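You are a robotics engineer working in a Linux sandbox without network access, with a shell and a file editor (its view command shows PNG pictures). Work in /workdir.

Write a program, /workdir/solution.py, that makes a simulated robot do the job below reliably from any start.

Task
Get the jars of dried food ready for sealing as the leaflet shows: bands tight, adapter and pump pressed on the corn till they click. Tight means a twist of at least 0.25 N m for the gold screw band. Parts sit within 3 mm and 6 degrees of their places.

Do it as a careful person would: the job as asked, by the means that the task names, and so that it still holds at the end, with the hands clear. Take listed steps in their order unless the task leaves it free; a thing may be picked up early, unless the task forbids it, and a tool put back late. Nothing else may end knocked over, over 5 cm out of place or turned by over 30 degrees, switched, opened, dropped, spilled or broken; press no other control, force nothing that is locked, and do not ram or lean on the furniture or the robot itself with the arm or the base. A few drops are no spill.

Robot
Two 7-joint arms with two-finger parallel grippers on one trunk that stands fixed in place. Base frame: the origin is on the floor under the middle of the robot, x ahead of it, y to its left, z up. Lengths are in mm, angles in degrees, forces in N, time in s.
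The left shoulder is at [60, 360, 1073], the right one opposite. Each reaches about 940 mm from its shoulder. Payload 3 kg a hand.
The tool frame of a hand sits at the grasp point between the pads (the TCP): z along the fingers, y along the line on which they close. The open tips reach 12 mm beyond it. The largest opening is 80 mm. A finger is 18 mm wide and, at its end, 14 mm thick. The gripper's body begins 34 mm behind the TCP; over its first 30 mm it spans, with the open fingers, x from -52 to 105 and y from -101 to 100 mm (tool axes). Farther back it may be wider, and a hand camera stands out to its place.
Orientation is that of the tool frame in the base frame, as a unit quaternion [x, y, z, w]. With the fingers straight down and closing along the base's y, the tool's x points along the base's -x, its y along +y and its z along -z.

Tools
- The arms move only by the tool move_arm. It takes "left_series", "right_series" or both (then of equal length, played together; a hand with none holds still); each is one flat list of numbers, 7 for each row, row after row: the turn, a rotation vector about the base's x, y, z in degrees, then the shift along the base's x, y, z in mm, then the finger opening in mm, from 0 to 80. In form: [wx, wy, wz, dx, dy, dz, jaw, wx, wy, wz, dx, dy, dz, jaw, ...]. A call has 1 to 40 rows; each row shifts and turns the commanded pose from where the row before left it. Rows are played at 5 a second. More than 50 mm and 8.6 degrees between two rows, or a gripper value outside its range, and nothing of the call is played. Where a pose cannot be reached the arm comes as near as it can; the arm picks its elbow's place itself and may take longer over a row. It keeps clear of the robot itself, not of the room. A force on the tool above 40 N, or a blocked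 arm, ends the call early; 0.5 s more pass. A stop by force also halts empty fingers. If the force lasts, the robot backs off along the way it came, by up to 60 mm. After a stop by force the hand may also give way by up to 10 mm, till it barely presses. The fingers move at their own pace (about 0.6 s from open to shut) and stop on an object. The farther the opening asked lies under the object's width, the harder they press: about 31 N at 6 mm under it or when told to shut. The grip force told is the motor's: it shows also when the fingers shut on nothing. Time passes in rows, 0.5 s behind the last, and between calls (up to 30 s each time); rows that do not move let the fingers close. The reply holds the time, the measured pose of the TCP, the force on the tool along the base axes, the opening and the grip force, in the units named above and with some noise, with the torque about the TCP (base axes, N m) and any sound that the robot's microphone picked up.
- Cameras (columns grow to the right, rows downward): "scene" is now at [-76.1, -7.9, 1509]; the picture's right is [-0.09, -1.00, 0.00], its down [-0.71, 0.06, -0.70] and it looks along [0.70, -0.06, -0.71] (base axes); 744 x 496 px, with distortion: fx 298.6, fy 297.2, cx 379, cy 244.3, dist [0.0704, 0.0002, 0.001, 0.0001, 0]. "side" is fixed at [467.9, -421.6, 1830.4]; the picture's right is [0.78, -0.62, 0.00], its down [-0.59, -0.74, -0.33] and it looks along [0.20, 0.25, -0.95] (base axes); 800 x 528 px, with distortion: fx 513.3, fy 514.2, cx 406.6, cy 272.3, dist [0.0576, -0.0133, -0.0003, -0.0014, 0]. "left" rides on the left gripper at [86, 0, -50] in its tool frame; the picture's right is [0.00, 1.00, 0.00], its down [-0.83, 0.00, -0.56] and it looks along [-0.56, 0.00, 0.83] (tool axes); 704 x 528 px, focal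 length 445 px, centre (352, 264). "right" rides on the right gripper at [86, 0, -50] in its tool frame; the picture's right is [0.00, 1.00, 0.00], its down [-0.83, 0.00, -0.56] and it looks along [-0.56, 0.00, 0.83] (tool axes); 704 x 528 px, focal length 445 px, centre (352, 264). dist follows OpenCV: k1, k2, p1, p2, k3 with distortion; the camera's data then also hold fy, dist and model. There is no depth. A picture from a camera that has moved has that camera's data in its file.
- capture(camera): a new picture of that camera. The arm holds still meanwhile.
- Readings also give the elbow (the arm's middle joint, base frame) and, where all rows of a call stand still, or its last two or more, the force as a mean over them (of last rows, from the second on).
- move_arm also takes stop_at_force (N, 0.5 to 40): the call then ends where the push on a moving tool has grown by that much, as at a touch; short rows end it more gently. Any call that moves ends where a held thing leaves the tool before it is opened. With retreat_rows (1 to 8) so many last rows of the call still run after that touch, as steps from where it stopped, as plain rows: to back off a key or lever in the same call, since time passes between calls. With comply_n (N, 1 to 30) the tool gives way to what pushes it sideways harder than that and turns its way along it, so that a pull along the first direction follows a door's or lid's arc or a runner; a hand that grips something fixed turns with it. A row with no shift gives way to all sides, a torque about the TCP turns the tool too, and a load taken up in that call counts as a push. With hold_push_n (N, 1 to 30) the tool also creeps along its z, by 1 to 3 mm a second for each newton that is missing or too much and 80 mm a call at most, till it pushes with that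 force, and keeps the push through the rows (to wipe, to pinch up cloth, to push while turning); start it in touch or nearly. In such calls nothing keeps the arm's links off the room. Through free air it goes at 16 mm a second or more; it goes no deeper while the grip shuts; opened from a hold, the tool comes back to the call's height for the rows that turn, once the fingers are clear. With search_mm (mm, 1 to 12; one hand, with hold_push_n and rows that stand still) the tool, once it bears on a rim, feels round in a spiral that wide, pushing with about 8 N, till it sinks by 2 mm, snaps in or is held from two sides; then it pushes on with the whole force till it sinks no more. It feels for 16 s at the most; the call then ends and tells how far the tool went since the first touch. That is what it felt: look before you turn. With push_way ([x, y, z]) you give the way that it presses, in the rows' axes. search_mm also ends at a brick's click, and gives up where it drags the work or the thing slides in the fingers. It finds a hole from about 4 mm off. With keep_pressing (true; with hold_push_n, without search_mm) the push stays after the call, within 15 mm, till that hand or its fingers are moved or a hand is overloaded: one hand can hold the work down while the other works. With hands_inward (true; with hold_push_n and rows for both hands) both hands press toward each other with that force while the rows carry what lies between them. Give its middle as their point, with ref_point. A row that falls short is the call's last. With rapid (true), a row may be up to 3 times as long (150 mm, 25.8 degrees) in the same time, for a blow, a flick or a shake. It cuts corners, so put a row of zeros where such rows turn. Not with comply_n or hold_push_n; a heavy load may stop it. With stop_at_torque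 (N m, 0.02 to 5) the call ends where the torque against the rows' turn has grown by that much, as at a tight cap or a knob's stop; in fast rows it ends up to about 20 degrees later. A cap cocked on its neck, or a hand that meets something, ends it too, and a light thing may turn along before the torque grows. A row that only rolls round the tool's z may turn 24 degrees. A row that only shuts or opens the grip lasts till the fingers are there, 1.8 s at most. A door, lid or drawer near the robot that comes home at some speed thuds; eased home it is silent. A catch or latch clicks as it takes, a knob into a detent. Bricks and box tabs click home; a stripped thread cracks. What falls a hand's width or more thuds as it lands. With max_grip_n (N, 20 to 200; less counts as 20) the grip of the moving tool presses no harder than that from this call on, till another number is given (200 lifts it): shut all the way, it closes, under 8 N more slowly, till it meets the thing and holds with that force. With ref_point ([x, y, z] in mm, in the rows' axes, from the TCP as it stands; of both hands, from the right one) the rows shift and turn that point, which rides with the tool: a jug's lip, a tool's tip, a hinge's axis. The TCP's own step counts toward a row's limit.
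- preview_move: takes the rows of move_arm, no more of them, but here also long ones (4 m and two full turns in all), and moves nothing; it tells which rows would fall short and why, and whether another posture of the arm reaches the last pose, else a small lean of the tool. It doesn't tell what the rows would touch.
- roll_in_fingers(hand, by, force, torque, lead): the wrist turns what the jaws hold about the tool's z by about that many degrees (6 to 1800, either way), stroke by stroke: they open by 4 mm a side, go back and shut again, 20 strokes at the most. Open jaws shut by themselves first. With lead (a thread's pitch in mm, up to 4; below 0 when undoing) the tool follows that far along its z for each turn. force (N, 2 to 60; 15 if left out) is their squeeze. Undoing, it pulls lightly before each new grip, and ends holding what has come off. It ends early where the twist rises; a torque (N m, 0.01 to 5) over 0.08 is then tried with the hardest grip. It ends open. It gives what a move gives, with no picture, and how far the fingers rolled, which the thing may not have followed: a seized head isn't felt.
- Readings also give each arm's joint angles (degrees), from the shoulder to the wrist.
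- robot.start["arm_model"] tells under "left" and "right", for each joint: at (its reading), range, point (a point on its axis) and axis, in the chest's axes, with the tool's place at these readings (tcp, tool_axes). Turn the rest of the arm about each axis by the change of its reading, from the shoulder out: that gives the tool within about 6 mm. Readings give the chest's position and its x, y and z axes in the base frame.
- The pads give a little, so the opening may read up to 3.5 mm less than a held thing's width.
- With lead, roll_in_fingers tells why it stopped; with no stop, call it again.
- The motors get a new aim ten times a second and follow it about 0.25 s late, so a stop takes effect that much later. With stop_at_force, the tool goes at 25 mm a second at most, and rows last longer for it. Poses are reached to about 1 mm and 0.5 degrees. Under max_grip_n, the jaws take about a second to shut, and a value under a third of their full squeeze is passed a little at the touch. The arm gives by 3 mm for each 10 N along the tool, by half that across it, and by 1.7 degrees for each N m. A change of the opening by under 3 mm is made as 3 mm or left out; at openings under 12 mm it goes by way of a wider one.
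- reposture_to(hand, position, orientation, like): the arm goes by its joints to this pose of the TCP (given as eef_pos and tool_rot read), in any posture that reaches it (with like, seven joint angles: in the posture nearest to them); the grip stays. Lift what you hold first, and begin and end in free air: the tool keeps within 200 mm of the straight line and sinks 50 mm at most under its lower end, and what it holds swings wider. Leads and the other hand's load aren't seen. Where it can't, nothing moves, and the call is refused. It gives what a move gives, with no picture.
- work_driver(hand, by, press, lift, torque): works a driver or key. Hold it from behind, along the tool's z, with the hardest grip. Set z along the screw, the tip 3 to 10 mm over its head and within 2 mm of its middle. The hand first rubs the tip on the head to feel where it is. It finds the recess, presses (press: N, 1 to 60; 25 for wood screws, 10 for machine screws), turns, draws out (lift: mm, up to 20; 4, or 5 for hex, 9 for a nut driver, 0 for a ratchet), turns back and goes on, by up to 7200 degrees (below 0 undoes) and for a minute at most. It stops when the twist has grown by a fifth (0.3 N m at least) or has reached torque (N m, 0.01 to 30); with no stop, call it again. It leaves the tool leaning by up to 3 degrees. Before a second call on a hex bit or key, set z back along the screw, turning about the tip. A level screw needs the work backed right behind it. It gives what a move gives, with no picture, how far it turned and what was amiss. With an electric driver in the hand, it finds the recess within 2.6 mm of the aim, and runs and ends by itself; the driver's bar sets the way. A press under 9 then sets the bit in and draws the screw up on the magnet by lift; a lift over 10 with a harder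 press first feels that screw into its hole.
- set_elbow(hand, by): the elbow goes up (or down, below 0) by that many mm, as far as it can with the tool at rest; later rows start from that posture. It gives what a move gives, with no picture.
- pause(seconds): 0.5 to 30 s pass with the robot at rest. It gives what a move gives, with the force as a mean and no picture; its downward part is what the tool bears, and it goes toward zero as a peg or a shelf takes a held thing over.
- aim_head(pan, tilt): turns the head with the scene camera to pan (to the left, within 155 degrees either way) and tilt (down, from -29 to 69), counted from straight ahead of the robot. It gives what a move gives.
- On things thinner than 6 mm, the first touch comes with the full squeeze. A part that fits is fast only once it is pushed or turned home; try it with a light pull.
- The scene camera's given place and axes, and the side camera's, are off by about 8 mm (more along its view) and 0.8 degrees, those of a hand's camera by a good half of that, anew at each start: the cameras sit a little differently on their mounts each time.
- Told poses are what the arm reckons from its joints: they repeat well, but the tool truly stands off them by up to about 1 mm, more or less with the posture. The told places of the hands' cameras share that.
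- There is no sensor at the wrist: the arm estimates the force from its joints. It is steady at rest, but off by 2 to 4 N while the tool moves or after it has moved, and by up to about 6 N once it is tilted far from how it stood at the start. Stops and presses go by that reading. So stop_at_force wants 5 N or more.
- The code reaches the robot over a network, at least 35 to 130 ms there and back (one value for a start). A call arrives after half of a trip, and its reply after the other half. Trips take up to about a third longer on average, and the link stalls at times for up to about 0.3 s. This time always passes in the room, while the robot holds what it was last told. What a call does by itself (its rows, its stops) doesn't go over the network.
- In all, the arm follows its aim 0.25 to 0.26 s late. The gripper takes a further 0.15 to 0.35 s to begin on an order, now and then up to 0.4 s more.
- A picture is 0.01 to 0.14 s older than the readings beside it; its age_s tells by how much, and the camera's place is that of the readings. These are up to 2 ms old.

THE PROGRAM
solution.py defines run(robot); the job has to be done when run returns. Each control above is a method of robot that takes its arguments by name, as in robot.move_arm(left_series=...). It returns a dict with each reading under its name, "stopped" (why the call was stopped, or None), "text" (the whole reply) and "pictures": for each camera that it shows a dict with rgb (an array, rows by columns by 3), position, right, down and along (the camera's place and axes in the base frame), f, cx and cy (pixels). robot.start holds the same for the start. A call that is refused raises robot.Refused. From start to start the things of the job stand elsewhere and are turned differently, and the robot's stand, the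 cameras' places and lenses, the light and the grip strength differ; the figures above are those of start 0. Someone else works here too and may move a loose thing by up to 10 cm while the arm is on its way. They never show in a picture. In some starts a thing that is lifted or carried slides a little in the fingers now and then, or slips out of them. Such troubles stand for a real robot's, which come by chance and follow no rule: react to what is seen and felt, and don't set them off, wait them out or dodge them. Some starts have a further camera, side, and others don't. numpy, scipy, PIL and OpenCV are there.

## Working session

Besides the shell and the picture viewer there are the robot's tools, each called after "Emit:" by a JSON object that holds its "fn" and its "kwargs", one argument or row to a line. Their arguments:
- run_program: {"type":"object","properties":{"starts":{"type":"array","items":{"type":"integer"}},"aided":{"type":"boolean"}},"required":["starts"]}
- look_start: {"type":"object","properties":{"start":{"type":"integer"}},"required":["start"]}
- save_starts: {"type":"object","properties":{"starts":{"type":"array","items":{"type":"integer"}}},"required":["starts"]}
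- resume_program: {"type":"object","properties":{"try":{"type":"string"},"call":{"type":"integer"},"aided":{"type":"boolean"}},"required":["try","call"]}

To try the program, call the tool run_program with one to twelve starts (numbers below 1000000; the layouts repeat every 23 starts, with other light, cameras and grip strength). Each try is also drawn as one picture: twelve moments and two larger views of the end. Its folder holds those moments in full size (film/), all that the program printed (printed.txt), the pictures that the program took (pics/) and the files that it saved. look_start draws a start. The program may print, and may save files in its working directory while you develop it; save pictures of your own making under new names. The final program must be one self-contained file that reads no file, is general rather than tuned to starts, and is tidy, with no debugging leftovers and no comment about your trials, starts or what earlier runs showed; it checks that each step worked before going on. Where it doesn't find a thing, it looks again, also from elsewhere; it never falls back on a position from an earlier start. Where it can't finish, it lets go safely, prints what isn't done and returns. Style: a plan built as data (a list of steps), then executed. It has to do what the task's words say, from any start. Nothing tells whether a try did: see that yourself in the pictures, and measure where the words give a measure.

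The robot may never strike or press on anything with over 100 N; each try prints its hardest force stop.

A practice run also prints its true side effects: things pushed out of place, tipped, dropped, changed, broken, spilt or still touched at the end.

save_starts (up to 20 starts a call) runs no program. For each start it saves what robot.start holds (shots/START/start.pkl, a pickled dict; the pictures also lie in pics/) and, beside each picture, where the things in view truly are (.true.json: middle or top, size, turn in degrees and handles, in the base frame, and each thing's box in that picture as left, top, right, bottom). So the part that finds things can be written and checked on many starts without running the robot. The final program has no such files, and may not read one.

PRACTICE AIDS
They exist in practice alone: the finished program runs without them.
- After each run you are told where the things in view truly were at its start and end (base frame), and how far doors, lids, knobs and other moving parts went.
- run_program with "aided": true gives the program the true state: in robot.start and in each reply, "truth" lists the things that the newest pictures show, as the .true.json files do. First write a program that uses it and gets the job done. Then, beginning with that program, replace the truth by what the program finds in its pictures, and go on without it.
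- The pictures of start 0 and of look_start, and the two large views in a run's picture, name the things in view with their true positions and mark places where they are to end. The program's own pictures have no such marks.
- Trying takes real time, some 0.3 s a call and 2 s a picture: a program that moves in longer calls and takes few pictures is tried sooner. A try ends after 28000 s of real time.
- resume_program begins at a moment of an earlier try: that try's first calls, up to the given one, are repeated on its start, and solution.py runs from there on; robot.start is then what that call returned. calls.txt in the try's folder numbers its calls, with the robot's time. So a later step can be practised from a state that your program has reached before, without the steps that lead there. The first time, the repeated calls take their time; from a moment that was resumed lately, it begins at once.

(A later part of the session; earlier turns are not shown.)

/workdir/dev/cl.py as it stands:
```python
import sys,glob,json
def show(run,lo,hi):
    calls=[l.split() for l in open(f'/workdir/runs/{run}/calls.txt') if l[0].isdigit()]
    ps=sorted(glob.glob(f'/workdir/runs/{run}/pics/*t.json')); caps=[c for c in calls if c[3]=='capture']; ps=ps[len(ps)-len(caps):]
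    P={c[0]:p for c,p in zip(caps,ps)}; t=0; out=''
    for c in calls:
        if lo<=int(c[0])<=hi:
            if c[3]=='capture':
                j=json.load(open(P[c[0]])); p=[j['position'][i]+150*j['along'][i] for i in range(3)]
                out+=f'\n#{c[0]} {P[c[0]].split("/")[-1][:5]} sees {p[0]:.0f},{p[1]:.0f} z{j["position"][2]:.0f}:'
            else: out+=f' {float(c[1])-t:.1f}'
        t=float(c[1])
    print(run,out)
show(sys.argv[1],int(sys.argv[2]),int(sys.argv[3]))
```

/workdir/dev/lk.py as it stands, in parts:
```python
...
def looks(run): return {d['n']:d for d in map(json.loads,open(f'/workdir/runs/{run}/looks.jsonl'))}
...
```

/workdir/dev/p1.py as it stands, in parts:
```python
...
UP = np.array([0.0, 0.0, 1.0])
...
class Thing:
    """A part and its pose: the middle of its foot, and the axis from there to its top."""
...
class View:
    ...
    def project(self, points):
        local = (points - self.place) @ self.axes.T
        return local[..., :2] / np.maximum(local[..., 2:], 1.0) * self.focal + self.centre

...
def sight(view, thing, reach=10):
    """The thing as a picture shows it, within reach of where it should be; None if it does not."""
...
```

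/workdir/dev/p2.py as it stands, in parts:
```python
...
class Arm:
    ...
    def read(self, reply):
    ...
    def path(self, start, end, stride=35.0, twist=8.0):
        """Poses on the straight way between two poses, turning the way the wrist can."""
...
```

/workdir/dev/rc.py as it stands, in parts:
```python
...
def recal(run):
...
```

```bash
cd /workdir && awk '/== screw a band on the peas/,/== screw a band on the carrots/' runs/087_start41/log.txt | cut -c1-190 | tail -48; grep -c . runs/089_start*/exp.jsonl; python - <<'E'
import json
print(json.dumps(json.loads(open('/workdir/runs/092_start41/looks.jsonl').readlines()[60])['truth'][:3]))
import glob
print(glob.glob('/workdir/runs/092_start41/pics/*')[:4])
E
```

```text
 #250 499s r move21 [638.7 -24.3 924.2] F [2 1 2] Tz 0.13 w 80.1 j3 41 ey -327 
 #251 502s r move15 stop_at_force=8 [638.1 -24.7 861.9] F [0 0 1] Tz -0.06 w 80.1 j3 38 ey -321 
 #252 504s r move2 max_grip_n=200 [638.2 -24.7 861.8] F [0 0 1] Tz -0.04 w 70.8 j3 38 ey -321 
 #253 505s r move2 max_grip_n=200 [638.2 -24.7 861.8] F [0 0 1] Tz -0.03 w 70.8 j3 38 ey -321 
 #254 514s r move40 hold_push_n=8 stop_at_torque=0.75 [638. -24. 857.] F [ 1 -1  8] Tz 0.08 w 70.8 j3 -10 ey -209 
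 #255 514s r move1 [638.1 -24.  857. ] F [0 0 6] Tz 0.04 w 70.8 j3 -10 ey -209 
 #256 515s r move1 [638.1 -24.  857.1] F [1 1 2] Tz 0.07 w 70.8 j3 -10 ey -210 
 #257 517s r move2 [638.1 -24.  857.1] F [1 1 2] Tz 0.07 w 80.1 j3 -10 ey -210 
 #258 518s r move4 [637.5 -24.4 921.7] F [1 0 2] Tz -0.19 w 80.1 j3 -11 ey -224 
   twist ('r', 270, 8) 0.06
 #259 LOOK right
   band band [637.9 -24.1 851.5] tilt 0.0@69 e0.79 c0.10 err [-0.1 -0.1 -0.5]
 #260 522s r move15 [638.5 -24.1 920.6] F [2 1 1] Tz 0.06 w 80.1 j3 9 ey -261 
 #261 526s r move15 stop_at_force=8 [638.  -23.7 855.8] F [1 0 2] Tz 0.13 w 80.1 j3 8 ey -252 
 #262 528s r move2 max_grip_n=200 [638.1 -24.1 856. ] F [0 1 0] Tz 0.11 w 71.7 j3 8 ey -252 
 #263 528s r move2 max_grip_n=200 [638.1 -24.1 856. ] F [0 1 0] Tz 0.12 w 71.7 j3 8 ey -252 
 #264 532s r move16 hold_push_n=24 stop_at_torque=0.75 [638.9 -24.3 853.2] F [-6  4 24] Tz 0.42 w 71.7 j3 3 ey -241 
 #265 533s r move2 [639.  -24.3 853.3] F [-5  4 18] Tz 0.24 w 71.7 j3 3 ey -240 
 #266 534s r move3 [638.  -24.9 853.5] F [2 2 4] Tz 0.19 w 71.7 j3 3 ey -240 
 #267 535s r move1 [638.1 -24.9 853.5] F [0 2 4] Tz 0.19 w 71.7 j3 3 ey -240 
 #268 536s r move2 [638.2 -24.7 852.3] F [1 2 1] Tz 0.12 w 80.1 j3 3 ey -240 
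 #269 538s r move4 [638.8 -24.6 916.1] F [2 1 2] Tz 0.02 w 80.1 j3 3 ey -251 
   twist ('r', 30, 24, 6) 0.30
 #270 539s r move4 [638.  -24.  922.1] F [0 0 1] Tz -0.13 w 80.1 j3 9 ey -261 
 #271 543s r move15 stop_at_force=8 [638.2 -24.4 855.6] F [1 1 3] Tz 0.09 w 80.1 j3 8 ey -251 
 #272 544s r move2 max_grip_n=200 [638.4 -24.6 855.6] F [1 0 3] Tz 0.06 w 70.8 j3 8 ey -251 
 #273 545s r move2 max_grip_n=200 [638.4 -24.6 855.6] F [1 1 3] Tz 0.05 w 70.8 j3 8 ey -251 
 #274 549s r move16 hold_push_n=24 stop_at_torque=0.75 [639.4 -24.2 853.6] F [-6  5 24] Tz 0.22 w 70.8 j3 3 ey -239 
 #275 550s r move2 [639.3 -24.2 853.6] F [-3  3 16] Tz -0.01 w 70.8 j3 2 ey -239 
 #276 551s r move3 [638.  -24.4 853.5] F [2 0 5] Tz -0.11 w 70.8 j3 2 ey -239 
 #277 553s r move2 [637.3 -24.4 852.2] F [1 1 1] Tz -0.08 w 80.1 j3 3 ey -239 
 #278 554s r move4 [637.1 -25.  917.3] F [2 0 0] Tz -0.08 w 80.1 j3 3 ey -251 
   twist ('r', 30, 24, 7) 0.23
 #279 555s r move4 [637.9 -24.2 920.2] F [1 0 2] Tz -0.03 w 80.1 j3 8 ey -260 
 #280 559s r move15 stop_at_force=8 [638.1 -24.2 856. ] F [1 1 1] Tz -0.12 w 80.1 j3 7 ey -250 
 #281 561s r move2 max_grip_n=200 [637.8 -23.9 856.1] F [1 1 1] Tz -0.13 w 71.1 j3 7 ey -250 
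 #282 562s r move2 max_grip_n=200 [637.8 -23.9 856.1] F [1 1 1] Tz -0.12 w 71.1 j3 7 ey -250 
 #283 566s r move16 hold_push_n=24 stop_at_torque=0.75 [640.5 -23.9 853. ] F [-5  5 24] Tz 0.53 w 70.5 j3 2 ey -238 
 #284 566s r move2 [640.4 -23.8 853. ] F [-1  5 17] Tz 0.33 w 70.5 j3 2 ey -238 
 #285 568s r move3 [638.9 -24.8 853.1] F [2 1 6] Tz 0.14 w 70.5 j3 2 ey -237 
 #286 569s r move2 [638.4 -24.3 852.9] F [1 1 5] Tz 0.10 w 79.8 j3 2 ey -237 
 #287 570s r move4 [637.7 -24.1 915.5] F [1 0 1] Tz -0.11 w 80.1 j3 2 ey -249 
   twist ('r', 30, 24, 8) 0.54
 #288 572s r move2 [637.6 -24.1 915.6] F [1 0 1] Tz -0.10 w 56.1 j3 2 ey -248 
 #289 573s r move6 [637.5 -24.2 881. ] F [1 0 1] Tz -0.17 w 56.1 j3 10 ey -259 
 #290 575s r move3 stop_at_force=8 [637.8 -24.2 872.7] F [1 1 1] Tz -0.08 w 56.1 j3 10 ey -257 row 3 (right): TOUCH as was asked; the command
 #291 576s r move2 [637.3 -24.5 936.1] F [1 0 1] Tz -0.08 w 56.1 j3 11 ey -267 
== screw a band on the carrots (call 291)
runs/089_start136/exp.jsonl:108
runs/089_start20/exp.jsonl:108
runs/089_start35/exp.jsonl:108
runs/089_start40/exp.jsonl:108
runs/089_start41/exp.jsonl:108
runs/089_start54/exp.jsonl:108
[{"name": "jar holder", "centre": [695.0, -84.0, 758.0], "size": [224.0, 230.0, 37.0], "yaw": -91.0, "tilt": 0}, {"name": "jar of dried corn", "centre": [640.0, -141.0, 808.0], "size": [73.0, 73.0, 98.0], "yaw": -58.0, "tilt": 0}, {"name": "oxygen absorber", "centre": [756.0, -28.0, 835.0], "size": [36.0, 36.0, 16.0], "yaw": -143.0, "tilt": 0}]
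['/workdir/runs/092_start41/pics/507_left.png', '/workdir/runs/092_start41/pics/123_left.png', '/workdir/runs/092_start41/pics/142_left.json', '/workdir/runs/092_start41/pics/014_right.json']
```

```bash
cd /workdir && cat dev/x19.py | head -40; ls dev/t4*.py; python - <<'E'
import json,glob,numpy as np,collections
S=collections.defaultdict(list)
for f in sorted(glob.glob('/workdir/runs/090*/exp.jsonl')):
    for R in map(json.loads,open(f)):
        ph={p['name']:p for p in R['ph']}
        if R['stopped'] or 'open' not in ph: continue
        tw=ph['push']['T'][2]-ph['open']['T'][2]
        S[R.get('force'),R['brace'],f.split('/')[-2][9:],R['food']].append((tw,ph['push']['F'][2],ph['push']['F'][2]-ph['shut']['F'][2]))
for b in sorted({k[:2] for k in S},key=str):
    a=np.concatenate([v for k,v in S.items() if k[:2]==b]); print(b,len(a),'tw %.2f sd %.2f min %.2f'%(a[:,0].mean(),a[:,0].std(),a[:,0].min()),'Fz',a[:,1].mean().round(1),a[:,2].mean().round(1))
    print('   ',*['%s%s %.2f±%.2f'%(k[2],k[3][0],np.mean(v,0)[0],np.std(v,0)[0]) for k,v in S.items() if k[:2]==b])
E
```

```text
ATTEMPTS=3
OUT=open('exp.jsonl','w')
def state(food,T):
    j=[t for t in T or [] if t['name'].endswith('dried '+food)]
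    if not j: return None
    j=j[0]; o=[t for t in T if 'absorber' in t['name'] and apart(t['centre'],j['centre'])<35]; l=[t for t in T if 'lid' in t['name'] and apart(t['centre'],j['centre'])<35]
    return dict(jar=j['centre'],yaw=j.get('yaw'),tilt=j.get('tilt'),ab=o[0]['centre'] if o else None,aby=o[0].get('yaw') if o else None,lid=l[0]['centre'] if l else None)
def cycle(job,food,mode,rng,brace):
    arm=job.right; band=job.scene.seat(food); R=dict(mode=mode,food=food,ph=[]); angle,force=30,24
    def rec(name):
        o=SPY.last; R['ph'].append(dict(name=name,n=SPY.n,F=o.get('right_contact_force'),T=o.get('right_wrist_torque'),p=o.get('right_eef_pos'),heard=[l for l in (o.get('text') or '').splitlines() if 'heard' in l],t=state(food,o.get('truth'))))
    point=band.at(13)+[*rng.normal(0,.4,2),0]; inward=unit(at_height(job.scene.holder.middle-band.foot,0)); R['brace']=brace
    start=arm.across(point,inward).turned(angle/2*UP,point); arm.jaw=OPEN
    if arm.aim.position[2]>point[2]+30: arm.move(start.backed(HOVER))
    arm.move(start.backed(8),start); rec('in'); arm.set_jaws(0,max_grip_n=200); rec('shut')
    strokes=[start]*7+[start.turned(-s*angle*UP,start.position) for s in np.linspace(0,1,6+abs(angle)//10)]
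    br=brace*inward; out=0.11*force*unit(at_height(arm.aim.position-arm.shoulder,0))
    poses=[p.shifted(br*np.clip(r/6-.5,0,1)-out*min(1,r/3)) for r,p in enumerate(strokes,1)]
    R['stopped']=arm.play(poses,hold_push_n=force,push_way=[0,0,-1],stop_at_torque=MOST_TWIST); rec('push')
    give=.5*force*UP+.85*(out-br)
    if not R['stopped']:
        arm.play(arm.path(arm.aim,arm.aim.shifted(.4*give),3)); rec('ease')
        if mode: arm.set_jaws(OPEN); rec('open')
        arm.play(arm.path(arm.aim,arm.aim.shifted(.6*give),3)); rec('ease2')
    if not mode or R['stopped']: arm.give_way(); arm.set_jaws(OPEN); rec('open')
    arm.move(arm.aim.backed(14),stride=20)
    rec('end')
    print(json.dumps(R,default=lambda x:np.asarray(x).tolist()),file=OUT,flush=True)
def experiment(job,food):
    job.run_band_down(food); rng=np.random.default_rng()
    order=rng.permutation([0,2.5,4,5.5])
    for k in range(48):
        cycle(job,food,1,rng,float(order[k//12]))
        if k%12==11:
            job.right.move(job.right.aim.backed(50)); b=job.find_on('band',food)
            if b: job.scene.set_stack(food,b.middle)
PLAN[5:]=[s for s in PLAN[5:17] if 'corn' not in s.title]+[Step('screw a band on the '+f,experiment,(f,)) for f in FOODS if f!='corn']
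dev/t4.py
dev/t40.py
dev/t41.py
dev/t42.py
dev/t43.py
dev/t44.py
dev/t45.py
(None, 0.0) 142 tw 0.35 sd 0.07 min 0.17 Fz 24.1 23.6
    20p 0.39±0.08 20c 0.35±0.06 20b 0.33±0.07 35p 0.35±0.06 35c 0.29±0.04 35b 0.37±0.06 41p 0.34±0.07 41c 0.33±0.04 41b 0.37±0.09 49p 0.38±0.06 49c 0.36±0.06 49b 0.31±0.08
(None, 2.5) 140 tw 0.38 sd 0.09 min 0.09 Fz 23.9 23.4
    20p 0.45±0.07 20c 0.41±0.11 20b 0.38±0.09 35p 0.40±0.10 35c 0.35±0.08 35b 0.38±0.08 41p 0.37±0.07 41c 0.40±0.08 41b 0.28±0.08 49p 0.43±0.08 49c 0.36±0.07 49b 0.39±0.08
(None, 4.0) 140 tw 0.46 sd 0.10 min 0.25 Fz 24.0 23.5
    20p 0.50±0.10 20c 0.47±0.08 20b 0.39±0.10 35p 0.50±0.07 35c 0.43±0.08 35b 0.53±0.11 41p 0.39±0.06 41c 0.43±0.10 41b 0.40±0.08 49p 0.46±0.09 49c 0.45±0.12 49b 0.50±0.08
(None, 5.5) 136 tw 0.50 sd 0.13 min 0.18 Fz 24.2 23.7
    20p 0.65±0.12 20c 0.39±0.09 20b 0.44±0.11 35p 0.55±0.07 35c 0.46±0.06 35b 0.57±0.12 41p 0.49±0.09 41c 0.48±0.09 41b 0.41±0.13 49p 0.55±0.08 49c 0.61±0.12 49b 0.41±0.07
```

```bash
cd /workdir && python - <<'E'
import json,glob,numpy as np,collections
def rel(t):
    if not t or not t['ab']: return None
    e=np.subtract(t['ab'],t['jar']); return complex(e[0],e[1])*np.exp(-1j*np.radians(t['yaw']))
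S=collections.defaultdict(list)
for f in sorted(glob.glob('/workdir/runs/090*/exp.jsonl')+glob.glob('/workdir/runs/089*/exp.jsonl')):
    cnt=collections.Counter()
    for R in map(json.loads,open(f)):
        k=cnt[R['food']]; cnt[R['food']]+=1
        e=[rel(p['t']) for p in R['ph']]
        if None in e or R['mode']==0 and k: continue
        d=abs(e[-1]-e[0]); steps=[(abs(b-a),p['name']) for a,b,p in zip(e,e[1:],R['ph'][1:])]
        S[f[14:17],R['brace'] if f[14:17]=='090' else '6-8','first' if k==0 else 'later'].append((round(d,1),max(steps)[1]))
for k,v in sorted(S.items(),key=str): print(k,len(v),'rms %.2f'%np.sqrt(np.mean([x[0]**2 for x in v])),sorted(v)[::-1][:7])
E
```

```text
('089', '6-8', 'first') 18 rms 0.96 [(np.float64(1.4), 'open'), (np.float64(1.4), 'ease'), (np.float64(1.3), 'open'), (np.float64(1.2), 'shut'), (np.float64(1.2), 'shut'), (np.float64(1.1), 'shut'), (np.float64(1.1), 'open')]
('089', '6-8', 'later') 324 rms 1.02 [(np.float64(3.8), 'open'), (np.float64(2.8), 'open'), (np.float64(2.7), 'open'), (np.float64(2.7), 'open'), (np.float64(2.5), 'ease'), (np.float64(2.4), 'open'), (np.float64(2.3), 'open')]
('090', 0.0, 'first') 6 rms 0.86 [(np.float64(1.6), 'push'), (np.float64(1.0), 'push'), (np.float64(0.7), 'push'), (np.float64(0.5), 'shut'), (np.float64(0.3), 'push'), (np.float64(0.3), 'push')]
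('090', 0.0, 'later') 138 rms 0.87 [(np.float64(2.2), 'shut'), (np.float64(2.0), 'open'), (np.float64(1.9), 'open'), (np.float64(1.8), 'shut'), (np.float64(1.6), 'shut'), (np.float64(1.6), 'shut'), (np.float64(1.4), 'shut')]
('090', 2.5, 'first') 3 rms 1.09 [(np.float64(1.4), 'shut'), (np.float64(0.9), 'shut'), (np.float64(0.9), 'push')]
('090', 2.5, 'later') 141 rms 0.85 [(np.float64(1.8), 'shut'), (np.float64(1.8), 'shut'), (np.float64(1.8), 'open'), (np.float64(1.7), 'shut'), (np.float64(1.5), 'shut'), (np.float64(1.5), 'shut'), (np.float64(1.4), 'shut')]
('090', 4.0, 'first') 1 rms 1.00 [(np.float64(1.0), 'push')]
('090', 4.0, 'later') 143 rms 0.78 [(np.float64(2.3), 'open'), (np.float64(2.0), 'shut'), (np.float64(1.6), 'ease'), (np.float64(1.4), 'shut'), (np.float64(1.4), 'shut'), (np.float64(1.4), 'push'), (np.float64(1.4), 'ease')]
('090', 5.5, 'first') 2 rms 1.04 [(np.float64(1.3), 'shut'), (np.float64(0.7), 'shut')]
('090', 5.5, 'later') 142 rms 1.04 [(np.float64(5.8), 'shut'), (np.float64(2.3), 'shut'), (np.float64(2.2), 'shut'), (np.float64(2.2), 'open'), (np.float64(2.1), 'shut'), (np.float64(2.0), 'shut'), (np.float64(1.8), 'shut')]
```

```bash
cd /workdir && cat dev/rc.py dev/peek3.py dev/peek2.py; python dev/cl.py 093_start156 95 260 | cut -c1-150
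```

```text
"""recalibrates from the pictures of a final run"""
exec(open('/workdir/dev/lk.py').read())
def recal(run):
    P=f'/workdir/runs/{run}/pics/'; out={}
    fs=sorted(glob.glob(P+'*t.png'),key=lambda f:int(os.path.basename(f).split('_')[0])); fs=[f for f in fs if not os.path.basename(f).startswith('000')]
    R=[f for f in fs if 'right' in f]; L=[f for f in fs if 'left' in f]
    p=pic(R[0]); holder=find_holder(View(p,np.zeros(6),colour_cast([p])))[0]
    for name,F in (('right',R[1:7]),('left',L[:6])):
        ps=[pic(f) for f in F]; cast=colour_cast(ps)
        mount,holder,n,e=calibrate([View(p,np.zeros(6),cast) for p in ps],holder); out[name]=(mount,cast); print(name,mount,n,e)
    return lambda n: View(pic(P+n+'.png'),*out[n.split('_')[1]])
import numpy as np
def run(robot):
    r=robot.start
    T=robot.capture(camera='right').get('truth') or []
    print([r['right_'+k] for k in ('eef_pos','contact_force','wrist_torque','gripper_width')],r['stopped'],[l for l in r['text'].splitlines() if 'heard' in l])

def run(robot):
    def note(tag,r):
        T={}
        for c in ('right','scene'):
            for t in robot.capture(camera=c).get('truth') or []: T[t['name'],tuple(t['centre'])]=t
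        print(tag,r['right_eef_pos'],'F',r['right_contact_force'],'T',r['right_wrist_torque'],*[(t['name'][-5:],t['centre'],t.get('tilt')) for t in T.values() if apart(t['centre'],r['right_eef_pos'])<25 and 'lid' not in t['name']])
    class Spy:
        start=dict(robot.start,pictures={k:{'rgb':np.full((9,9,3),99,np.uint8)} for k in ('left','right')})
        def move_arm(s,**k): s.last=robot.move_arm(**k); return s.last
    spy=Spy(); a=Arm(spy,'right'); a.jaw=0; note('pushed',robot.start)
    band=a.width>50; force=24 if band else 20
    brace=8*unit(np.array([-1,-1,0.])) if band else 0*UP
    outward=0.11*force*unit(at_height(a.aim.position-a.shoulder,0))
    a.play(a.path(a.aim,a.aim.shifted(0.5*force*UP+0.85*(outward-brace)),3)); note('eased',spy.last)
    a.set_jaws(80 if band else 52); note('opened',spy.last)
093_start156  3.6 1.3 1.0 6.8
#99 123_l sees 757,-146 z1047: 1.7 1.9 1.4 1.4
#104 128_l sees 755,-142 z990: 8.7
#106 131_l sees 831,301 z878: 3.6 1.7 0.9 3.8
#111 136_l sees 636,-25 z981: 1.5 1.4 1.3 1.4
#116 142_l sees 635,-23 z983: 1.7 1.3 2.0 1.9 0.8 0.7 1.0 1.9
#125 152_l sees 638,-26 z982: 5.8
#127 154_l sees 677,329 z878: 3.6 1.9 0.9 4.5
#132 160_l sees 638,-139 z982: 1.6 1.1 1.4 1.3
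#137 165_l sees 639,-140 z984: 5.9
#139 167_l sees 618,331 z862: 3.8 1.9 0.9 3.9
#144 173_l sees 761,-34 z964: 1.6 1.2 1.3 1.4 3.5 4.4
#151 181_r sees 754,-28 z977: 5.8 3.1
#154 184_l sees 751,367 z902: 3.8 1.9 0.9 6.4
#159 190_l sees 773,-157 z1006: 1.5 1.2 1.4 1.5 6.1 3.8
#166 197_r sees 751,-143 z983: 1.7 0.9 2.1 2.7 0.8 0.7 1.1 2.2
#175 207_r sees 753,-143 z984: 3.9
#177 209_r sees 744,-377 z882: 3.6 1.8 0.9 3.9
#182 215_r sees 644,-20 z981: 1.9 1.1 1.4 1.3
#187 220_r sees 638,-27 z982: 4.5
#189 222_r sees 640,-376 z882: 3.6 1.8 0.9 3.3
#194 228_r sees 646,-135 z981: 2.0 1.3 1.3 1.4
#199 233_r sees 638,-142 z982: 4.2
#201 235_r sees 747,-275 z882: 3.6 2.0 0.9 3.4
#206 241_r sees 750,-20 z980: 2.1 1.1 1.4 1.3
#211 246_r sees 757,-29 z984: 4.3
#213 248_r sees 640,-277 z882: 3.6 1.8 0.9 3.0
#218 253_r sees 759,-135 z981: 1.9 1.1 1.4 1.3
#223 259_r sees 753,-143 z982: 6.2
#225 261_r sees 839,-427 z876: 3.6 1.8 0.9 4.5
#230 266_r sees 650,-11 z984: 1.8 1.1
#233 269_r sees 638,-26 z918: 1.5 1.3
#236 273_r sees 638,-26 z982: 5.2 3.6 1.6 0.9 8.7 0.7 1.6 0.7 1.0 1.3
#247 285_r sees 638,-25 z971: 4.2 3.5 1.7 0.9 3.8 0.9 2.0 1.1 1.0 1.3
#258 296_r sees 639,-28 z970: 6.2
#260 299_r sees 744,-476 z875:
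```

```bash
cd /workdir && cat dev/lk.py; cat > dev/t46.py <<'E'
exec(open('/workdir/dev/rc.py').read())
import re
run=sys.argv[1]; V=recal(run)
calls=[l.split() for l in open(f'/workdir/runs/{run}/calls.txt') if l[0].isdigit()]
ps=sorted(glob.glob(f'/workdir/runs/{run}/pics/*t.json')); caps=[c for c in calls if c[3]=='capture']; ps=ps[len(ps)-len(caps):]
jars={a.split('=')[0]:np.array([*map(float,a.split('=')[1].split(',')),759.]) for a in sys.argv[2:]}
for c,p in zip(caps,ps):
    if not 95<int(c[0])<300: continue
    v=V(os.path.basename(p)[:-5])
    for f,foot in jars.items():
        if np.linalg.norm(v.place-foot-98*UP)>230 or np.linalg.norm(v.project(foot+80*UP)-v.centre)>220: continue
        j=sight(v,Thing(f,foot)); a=sight(v,Thing('absorber',foot+68*UP),13)
        if j and a: print(c[0],os.path.basename(p)[:5],f,(a.foot-j.foot)[:2].round(1),'jar',j.foot[:2].round(1),'e %.2f %.2f'%(j.edges,a.edges))
E
python dev/t46.py 093_start156 peas=640,-25 beets=753,-141 carrots=755,-27; python dev/t46.py 093_start151 peas=631,-38 carrots=746,-40
```

```text
"""replays the looks of a run offline"""
import json,glob,sys,time,os
exec(''.join(open(f'/workdir/dev/p{i}.py').read() for i in (1,2,3,4)))
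np.set_printoptions(precision=1,suppress=True,linewidth=170)
_t=open('/workdir/dev/tail.py').read(); exec(_t[_t.index('KIND='):_t.index('class Spy')]); exec(_t[_t.index('def T2'):_t.index('def hook')])
class O: pass
SPY=O()
def pic(f):
    d=json.load(open(f[:-4]+'.json')); d={k:(np.array(v) if isinstance(v,list) else v) for k,v in d.items()}; d['rgb']=cv2.imread(f)[:,:,::-1].copy(); return d
def looks(run): return {d['n']:d for d in map(json.loads,open(f'/workdir/runs/{run}/looks.jsonl'))}
import pickle; _r=O(); _r.start=pickle.load(open('/workdir/shots/0/start.pkl','rb')); _r.start['pictures']={k:{'rgb':np.full((9,9,3),99,np.uint8)} for k in ('left','right')}
def look(run,n):
    d=looks(run)[n]; job=Job(_r); restore(job,d['state']); a=getattr(job,d['arm']); a.pose=a.aim=Pose(*map(np.array,d['pose'])); a.width=d['width']
    fs=sorted(glob.glob(f'/workdir/runs/{run}/pics/*t.png'),key=lambda f:int(os.path.basename(f).split('_')[0])); ns=list(looks(run)); p=pic(fs[ns.index(n)-len(ns)]); _r.capture=lambda camera:{'pictures':{camera:p}}
    SPY.truth=d['truth']; return job,a,a.look()
def true(kind,near):
    c=min((np.array(q['centre']) for q in SPY.truth if KIND.get(q['name'],'pump' if 'pump' in q['name'] else '')==kind),key=lambda c:np.linalg.norm(c-near))
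    return Thing(kind,c-SHAPES[kind].height/2*UP)
def draw(v,things=(),im=None,col=(255,0,255)):
    im=v.rgb[:,:,::-1].copy() if im is None else im
    for t in things:
        for p in v.project(outline(v,t)[0] if isinstance(t,Thing) else t.skin()): cv2.circle(im,(int(round(p[0])),int(round(p[1]))),1,col,-1)
    return im
def tile(ims,cols,sc=1,out='/workdir/dev/a.png'):
    ims=[cv2.resize(i,None,fx=sc,fy=sc,interpolation=cv2.INTER_AREA if sc<1 else cv2.INTER_CUBIC) for i in ims]
    while len(ims)%cols: ims.append(ims[0]*0)
    cv2.imwrite(out,np.vstack([np.hstack(ims[i:i+cols]) for i in range(0,len(ims),cols)]))
right [ 1.1 -1.7 -3.4 -0.1 -0.4  0.3] 21 0.28308955531633184
left [-1.1  5.2  1.2 -0.2  0.2  0.1] 22 0.3299595640838145
116 142_l peas [-6.2 -3.6] jar [639.  -26.1] e 0.86 1.03
125 152_l peas [-0.2  0.5] jar [638.5 -26.4] e 0.92 1.16
151 181_r carrots [-0.5  0.2] jar [755.1 -26.5] e 1.04 0.99
166 197_r beets [11.3  2.8] jar [ 754.3 -141.2] e 1.01 1.11
175 207_r beets [ 0.1 -0.4] jar [ 753.7 -141.2] e 1.07 1.10
182 215_r peas [0.2 0.4] jar [638.5 -25.5] e 1.01 1.11
194 228_r beets [-0.5 -0.8] jar [ 754.7 -141.2] e 0.76 0.92
199 233_r beets [-0.7 -1. ] jar [ 754.4 -141. ] e 0.78 0.88
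206 241_r carrots [-0.8  0.6] jar [754.9 -27. ] e 1.02 1.07
218 253_r beets [-0.2 -0.6] jar [ 754.3 -141.1] e 1.05 1.06
right [ 0.8  0.6 -4.8  0.2 -0.2 -0.3] 21 0.22232666675639037
left [ 3.1  4.1 -0.6  0.   0.4 -0.4] 22 0.2793662006008292
117 143_l peas [ 7.  -0.2] jar [630.  -38.7] e 1.05 1.12
126 153_l peas [-0.9  0.4] jar [629.4 -38.7] e 1.03 1.16
135 162_l peas [ 0.1 -0.1] jar [629.2 -38.8] e 1.00 1.18
170 201_r carrots [-2.6  4.5] jar [744.9 -38.2] e 0.95 1.07
179 210_r carrots [-0.9  0.1] jar [745.  -38.7] e 0.97 1.07
219 254_r peas [0.5 0.1] jar [629.6 -38.1] e 0.93 1.10
219 254_r carrots [-1.4 -0.5] jar [745.4 -38.5] e 0.68 0.75
224 259_r carrots [-1.2 -0.3] jar [745.7 -38.5] e 0.72 0.85
243 279_r carrots [-0.8  0.3] jar [745.2 -38.9] e 0.84 1.04
```

```bash
cd /workdir && cp dev/peek3.py solution.py
```

```text
(no output)
```

Emit:
{"fn": "resume_program", "kwargs": {
  "try": "093_start156",
  "call": 247,
  "aided": true
}}

```text
start 156: the program ran to its end; ended at 499 s after 1 calls; force stops 0; side effects: none; picture: runs/094_start156/film.png
truly, at the start (base frame, mm): jar holder middle [767.0, -92.0, 758.0], turned -90.0 degrees; jar of dried corn middle [664.0, 116.0, 793.0], turned -78.0 degrees; oxygen absorber middle [618.0, 330.0, 752.0], turned 168.0 degrees; gold jar lid middle [641.0, -275.0, 758.0], turned -90.0 degrees; jar of dried peas middle [631.0, 209.0, 793.0], turned -166.0 degrees; oxygen absorber middle [679.0, 329.0, 752.0], turned -78.0 degrees; gold jar lid middle [641.0, -375.0, 758.0], turned -90.0 degrees; jar of dried carrots middle [766.0, 137.0, 793.0], turned -78.0 degrees; oxygen absorber middle [752.0, 367.0, 752.0], turned -23.0 degrees; gold jar lid middle [745.0, -275.0, 758.0], turned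 -90.0 degrees; jar of dried beets middle [745.0, 235.0, 793.0], turned -78.0 degrees; oxygen absorber middle [832.0, 301.0, 752.0], turned -67.0 degrees; gold jar lid middle [745.0, -375.0, 758.0], turned -90.0 degrees; gold screw band middle [641.0, -475.0, 753.0], turned -90.0 degrees; gold screw band middle [745.0, -475.0, 753.0], turned -90.0 degrees; gold screw band middle [840.0, -426.0, 753.0], turned 173.0 degrees
truly, at the end (base frame, mm): jar holder middle [693.0, -83.0, 758.0], turned -90.0 degrees; jar of dried corn middle [639.0, -140.0, 808.0], turned -58.0 degrees; oxygen absorber middle [754.0, -26.0, 835.0], turned -152.0 degrees; gold jar lid middle [754.0, -141.0, 857.0], turned -90.0 degrees; jar of dried peas middle [640.0, -25.0, 808.0], turned 149.0 degrees; oxygen absorber middle [640.0, -140.0, 835.0], turned -78.0 degrees; gold jar lid middle [639.0, -140.0, 857.0], turned -70.0 degrees; jar of dried carrots middle [755.0, -26.0, 808.0], turned -168.0 degrees; oxygen absorber middle [754.0, -142.0, 835.0], turned -164.0 degrees; gold jar lid middle [756.0, -27.0, 857.0], turned -80.0 degrees; jar of dried beets middle [754.0, -141.0, 808.0], turned 122.0 degrees; oxygen absorber middle [640.0, -25.0, 835.0], turned -91.0 degrees; gold jar lid middle [640.0, -25.0, 857.0], turned -85.0 degrees; gold screw band middle [641.0, -475.0, 753.0], turned -90.0 degrees; gold screw band middle [745.0, -475.0, 753.0], turned -90.0 degrees; gold screw band middle [640.0, -25.0, 852.0], turned -77.0 degrees
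[[638.1, -25.7, 919.6], [0.6, 0.6, -1.3], [-0.1, 0.1, 0.05], 80.0] None []
```

Emit:
{"fn": "resume_program", "kwargs": {
  "try": "093_start156",
  "call": 253,
  "aided": true
}}

```text
start 156: the program ran to its end; ended at 514 s after 1 calls; force stops 0; side effects: sealing band2 is still touched; picture: runs/095_start156/film.png
truly, at the start (base frame, mm): jar holder middle [767.0, -92.0, 758.0], turned -90.0 degrees; jar of dried corn middle [664.0, 116.0, 793.0], turned -78.0 degrees; oxygen absorber middle [618.0, 330.0, 752.0], turned 168.0 degrees; gold jar lid middle [641.0, -275.0, 758.0], turned -90.0 degrees; jar of dried peas middle [631.0, 209.0, 793.0], turned -166.0 degrees; oxygen absorber middle [679.0, 329.0, 752.0], turned -78.0 degrees; gold jar lid middle [641.0, -375.0, 758.0], turned -90.0 degrees; jar of dried carrots middle [766.0, 137.0, 793.0], turned -78.0 degrees; oxygen absorber middle [752.0, 367.0, 752.0], turned -23.0 degrees; gold jar lid middle [745.0, -275.0, 758.0], turned -90.0 degrees; jar of dried beets middle [745.0, 235.0, 793.0], turned -78.0 degrees; oxygen absorber middle [832.0, 301.0, 752.0], turned -67.0 degrees; gold jar lid middle [745.0, -375.0, 758.0], turned -90.0 degrees; gold screw band middle [641.0, -475.0, 753.0], turned -90.0 degrees; gold screw band middle [745.0, -475.0, 753.0], turned -90.0 degrees; gold screw band middle [840.0, -426.0, 753.0], turned 173.0 degrees
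truly, at the end (base frame, mm): jar holder middle [693.0, -83.0, 758.0], turned -90.0 degrees; jar of dried corn middle [639.0, -140.0, 808.0], turned -58.0 degrees; gold jar lid middle [754.0, -141.0, 857.0], turned -90.0 degrees; jar of dried peas middle [640.0, -26.0, 809.0], turned 136.0 degrees; gold jar lid middle [639.0, -140.0, 857.0], turned -70.0 degrees; jar of dried carrots middle [755.0, -26.0, 808.0], turned -168.0 degrees; gold jar lid middle [756.0, -27.0, 857.0], turned -80.0 degrees; jar of dried beets middle [754.0, -141.0, 808.0], turned 122.0 degrees; gold jar lid middle [641.0, -28.0, 858.0], turned -98.0 degrees; gold screw band middle [641.0, -475.0, 753.0], turned -90.0 degrees; gold screw band middle [745.0, -475.0, 753.0], turned -90.0 degrees; gold screw band middle [641.0, -27.0, 852.0], turned -100.0 degrees; teal jar adapter middle [849.0, -290.0, 769.0], turned -90.0 degrees; cordless vacuum pump middle [929.0, 277.0, 760.0], turned 100.0 degrees; filled jar tray middle [745.0, 235.0, 745.0], turned -78.0 degrees; pump cradle middle [857.0, 208.0, 753.0], turned -78.0 degrees
[[643.2, -26.4, 856.6], [0.0, 1.3, 17.6], [-0.19, -0.02, 0.39], 70.7] None []
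```

```bash
cd /workdir; python - <<'E'
import json,glob,numpy as np,collections
S=collections.defaultdict(list)
for f in sorted(glob.glob('/workdir/runs/090*/exp.jsonl')+glob.glob('/workdir/runs/089*/exp.jsonl')):
    cnt=collections.Counter()
    for R in map(json.loads,open(f)):
        k=cnt[R['food']]; cnt[R['food']]+=1
        ph={p['name']:p for p in R['ph']}; a,b=ph['shut'],ph['push']
        if R['stopped'] or not a['t'] or not b['t'] or not b['t']['lid']: continue
        dy=(a['t']['yaw']-b['t']['yaw']+180)%360-180
        sl=(np.subtract(b['p'],b['t']['lid'])-np.subtract(a['p'],a['t']['lid']))
        S[R['brace'],f.split('/')[-2][9:],k==0].append((dy,np.hypot(*sl[:2]),sl[2],b['t']['tilt'] or 0))
for b in sorted({k[0] for k in S}):
    for first in (False,True):
        L=[v for k,v in S.items() if k[0]==b and k[2]==first]
        if not L: continue
        a=np.concatenate(L); print(b,'first' if first else 'later',len(a),'jar turn',np.percentile(a[:,0],[0,5,50,95]).round(0),'slide',np.percentile(a[:,1],[50,95,100]).round(1),'sink',np.percentile(a[:,2],[0,5,50,95]).round(1),'tilt',np.percentile(a[:,3],[50,95,100]))
    print('      ',*['%s: %.0f %.1f %.1f |'%(k[1],*np.mean(v,0)[:3]) for k,v in S.items() if k[0]==b and not k[2]])
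E
```

```text
0.0 later 136 jar turn [23. 25. 26. 29.] slide [0.8 1.5 1.9] sink [-7.1 -5.8 -3.3 -1.9] tilt [0. 0. 0.]
0.0 first 6 jar turn [17. 18. 22. 26.] slide [0.8 1.1 1.1] sink [-3.2 -3.1 -2.4 -1.5] tilt [0. 0. 0.]
       20: 26 0.8 -4.3 | 35: 26 0.8 -3.6 | 41: 26 0.7 -3.3 | 49: 26 0.9 -2.9 |
2.5 later 137 jar turn [22. 24. 26. 29.] slide [0.9 2.  2.8] sink [-6.9 -5.4 -3.1 -1.5] tilt [0. 0. 1.]
2.5 first 3 jar turn [22. 22. 23. 24.] slide [0.8 0.8 0.8] sink [-3.  -3.  -2.5 -2.3] tilt [0. 0. 0.]
       20: 27 1.3 -3.2 | 35: 26 0.9 -3.5 | 41: 26 0.8 -3.7 | 49: 26 0.7 -2.7 |
4.0 later 139 jar turn [20. 24. 26. 29.] slide [0.8 1.7 2.8] sink [-8.8 -5.  -3.1 -1.4] tilt [0. 1. 1.]
4.0 first 1 jar turn [14. 14. 14. 14.] slide [1.6 1.6 1.6] sink [-6.6 -6.6 -6.6 -6.6] tilt [0. 0. 0.]
       20: 26 0.9 -3.6 | 35: 26 0.9 -3.5 | 41: 26 0.9 -3.1 | 49: 26 0.8 -2.7 |
5.5 later 134 jar turn [17. 23. 25. 28.] slide [0.8 2.2 6. ] sink [-7.4 -4.6 -3.2 -1.9] tilt [0. 1. 1.]
5.5 first 2 jar turn [18. 18. 20. 21.] slide [0.5 0.8 0.8] sink [-4.2 -4.1 -3.3 -2.5] tilt [0. 0. 0.]
       20: 25 1.2 -3.6 | 35: 26 0.8 -3.4 | 41: 25 1.0 -3.5 | 49: 25 1.2 -2.6 |
6 later 300 jar turn [15. 24. 25. 29.] slide [1.  2.5 6.1] sink [-11.7  -5.6  -3.3  -1.7] tilt [0. 1. 2.]
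6 first 10 jar turn [15. 15. 21. 23.] slide [0.8 1.4 1.4] sink [-3.8 -3.6 -2.4 -1.1] tilt [1. 1. 1.]
       136: 26 0.9 -2.8 | 20: 25 1.3 -3.6 | 35: 25 1.1 -3.6 | 40: 25 1.4 -3.5 | 41: 26 0.9 -3.0 | 54: 26 1.5 -4.0 |
7 later 151 jar turn [22. 24. 25. 28.] slide [1.1 2.5 2.9] sink [-7.4 -5.1 -3.2 -1.8] tilt [1. 1. 2.]
7 first 3 jar turn [ 2.  4. 17. 22.] slide [0.8 1.1 1.1] sink [-2.3 -2.2 -1.7 -1.3] tilt [0.  0.9 1. ]
       136: 26 1.0 -2.6 | 20: 25 1.3 -4.0 | 35: 25 0.9 -3.3 | 40: 25 1.4 -3.1 | 41: 25 1.0 -3.2 | 54: 26 1.4 -3.7 |
8 later 139 jar turn [12. 23. 25. 28.] slide [1.1 2.6 8.4] sink [-11.9  -6.5  -3.2  -1.8] tilt [1. 2. 4.]
8 first 3 jar turn [16. 16. 18. 21.] slide [0.7 0.7 0.7] sink [-3.  -3.  -2.8 -0.6] tilt [1. 1. 1.]
       136: 27 0.9 -2.4 | 20: 23 2.1 -4.4 | 35: 25 1.1 -3.2 | 40: 25 1.4 -2.8 | 41: 25 1.2 -3.0 | 54: 25 1.4 -4.7 |
```

```bash
cd /workdir && python - <<'E'
import json,glob,numpy as np,collections
np.set_printoptions(precision=2,suppress=True,linewidth=160)
A=[];K=[]
N=['in','shut','push','ease','open','ease2','end']
for f in sorted(glob.glob('/workdir/runs/090*/exp.jsonl')):
    for R in map(json.loads,open(f)):
        ph={p['name']:p for p in R['ph']}
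        if R['stopped'] or R['brace']!=0: continue
        A.append([ph[n]['T'][2] for n in N]+[ph['push']['F'][2]-ph['open']['F'][2],ph['ease']['F'][2]-ph['open']['F'][2],np.hypot(*(np.subtract(ph['push']['F'],ph['open']['F'])[:2]))]); K.append(f[14:25]+R['food'])
A=np.array(A); print(N,'dFz push, dFz ease, dFlat'); print('mean',A.mean(0)); print('sd  ',A.std(0)); print(np.corrcoef(A.T))
for k in sorted(set(K)): m=np.array(K)==k; print(k,A[m].mean(0),A[m].std(0)[:7])
for w in (0,.3,.5,.7,1): print(w,(A[:,2]-w*A[:,4]).mean(),(A[:,2]-w*A[:,4]).std())
print('ease-open',(A[:,3]-A[:,4]).mean(),(A[:,3]-A[:,4]).std())
E
```

```text
['in', 'shut', 'push', 'ease', 'open', 'ease2', 'end'] dFz push, dFz ease, dFlat
mean [ 0.04  0.04  0.36  0.19  0.01 -0.03 -0.01 23.94 16.75  2.77]
sd   [0.1  0.1  0.11 0.11 0.1  0.11 0.11 1.46 1.35 1.6 ]
[[ 1.    0.9   0.24  0.22  0.16  0.27  0.07  0.34 -0.02  0.07]
 [ 0.9   1.    0.29  0.29  0.24  0.3   0.12  0.28  0.01  0.09]
 [ 0.24  0.29  1.    0.82  0.78  0.37  0.34  0.24  0.15  0.33]
 [ 0.22  0.29  0.82  1.    0.89  0.42  0.3   0.25  0.2   0.34]
 [ 0.16  0.24  0.78  0.89  1.    0.44  0.29  0.17  0.18  0.27]
 [ 0.27  0.3   0.37  0.42  0.44  1.    0.46  0.01 -0.03  0.23]
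 [ 0.07  0.12  0.34  0.3   0.29  0.46  1.   -0.06 -0.02  0.16]
 [ 0.34  0.28  0.24  0.25  0.17  0.01 -0.06  1.    0.51  0.06]
 [-0.02  0.01  0.15  0.2   0.18 -0.03 -0.02  0.51  1.   -0.13]
 [ 0.07  0.09  0.33  0.34  0.27  0.23  0.16  0.06 -0.13  1.  ]]
090_start20beets [ 0.07  0.08  0.44  0.27  0.11  0.08  0.09 24.12 17.62  1.61] [0.09 0.09 0.08 0.06 0.06 0.09 0.08]
090_start20carrots [ 0.12  0.11  0.47  0.3   0.12  0.1   0.1  24.57 17.08  3.68] [0.1  0.11 0.09 0.11 0.1  0.1  0.08]
090_start20peas [ 0.13  0.11  0.38  0.19 -0.01  0.05  0.09 24.14 15.54  2.97] [0.07 0.05 0.13 0.15 0.11 0.07 0.08]
090_start35beets [ 0.03  0.03  0.39  0.2   0.01 -0.04 -0.05 23.52 15.86  3.39] [0.06 0.06 0.09 0.07 0.05 0.06 0.07]
090_start35carrots [ 0.03  0.04  0.31  0.17  0.02 -0.03 -0.02 24.33 17.62  2.39] [0.06 0.06 0.05 0.07 0.06 0.06 0.08]
090_start35peas [-0.02 -0.02  0.31  0.14 -0.03 -0.09 -0.03 24.13 18.02  1.65] [0.05 0.06 0.11 0.1  0.07 0.05 0.06]
090_start41beets [-0.    0.02  0.37  0.2   0.    0.01  0.07 22.29 15.62  4.82] [0.09 0.08 0.09 0.07 0.1  0.08 0.1 ]
090_start41carrots [-0.04 -0.06  0.3   0.11 -0.03 -0.07 -0.07 22.34 16.53  1.91] [0.08 0.08 0.11 0.11 0.12 0.13 0.1 ]
090_start41peas [-0.01 -0.01  0.3   0.13 -0.03 -0.05 -0.06 22.55 15.34  2.58] [0.15 0.15 0.09 0.09 0.07 0.11 0.1 ]
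090_start49beets [ 0.01 -0.01  0.26  0.1  -0.05 -0.15 -0.15 24.27 16.59  1.84] [0.09 0.08 0.11 0.1  0.09 0.06 0.08]
090_start49carrots [ 0.05  0.04  0.37  0.2   0.01 -0.09 -0.08 25.06 17.97  2.56] [0.07 0.07 0.09 0.08 0.05 0.06 0.06]
090_start49peas [ 0.13  0.11  0.41  0.24  0.04 -0.01 -0.05 25.85 17.08  4.02] [0.1  0.09 0.07 0.07 0.07 0.07 0.07]
0 0.3592253521126761 0.11328061843139788
0.3 0.3554647887323944 0.09251438121717953
0.5 0.3529577464788733 0.08157376971049454
0.7 0.35045070422535207 0.07419697589456348
1 0.34669014084507044 0.07209854202376074
ease-open 0.17366197183098592 0.04922610771347787
```

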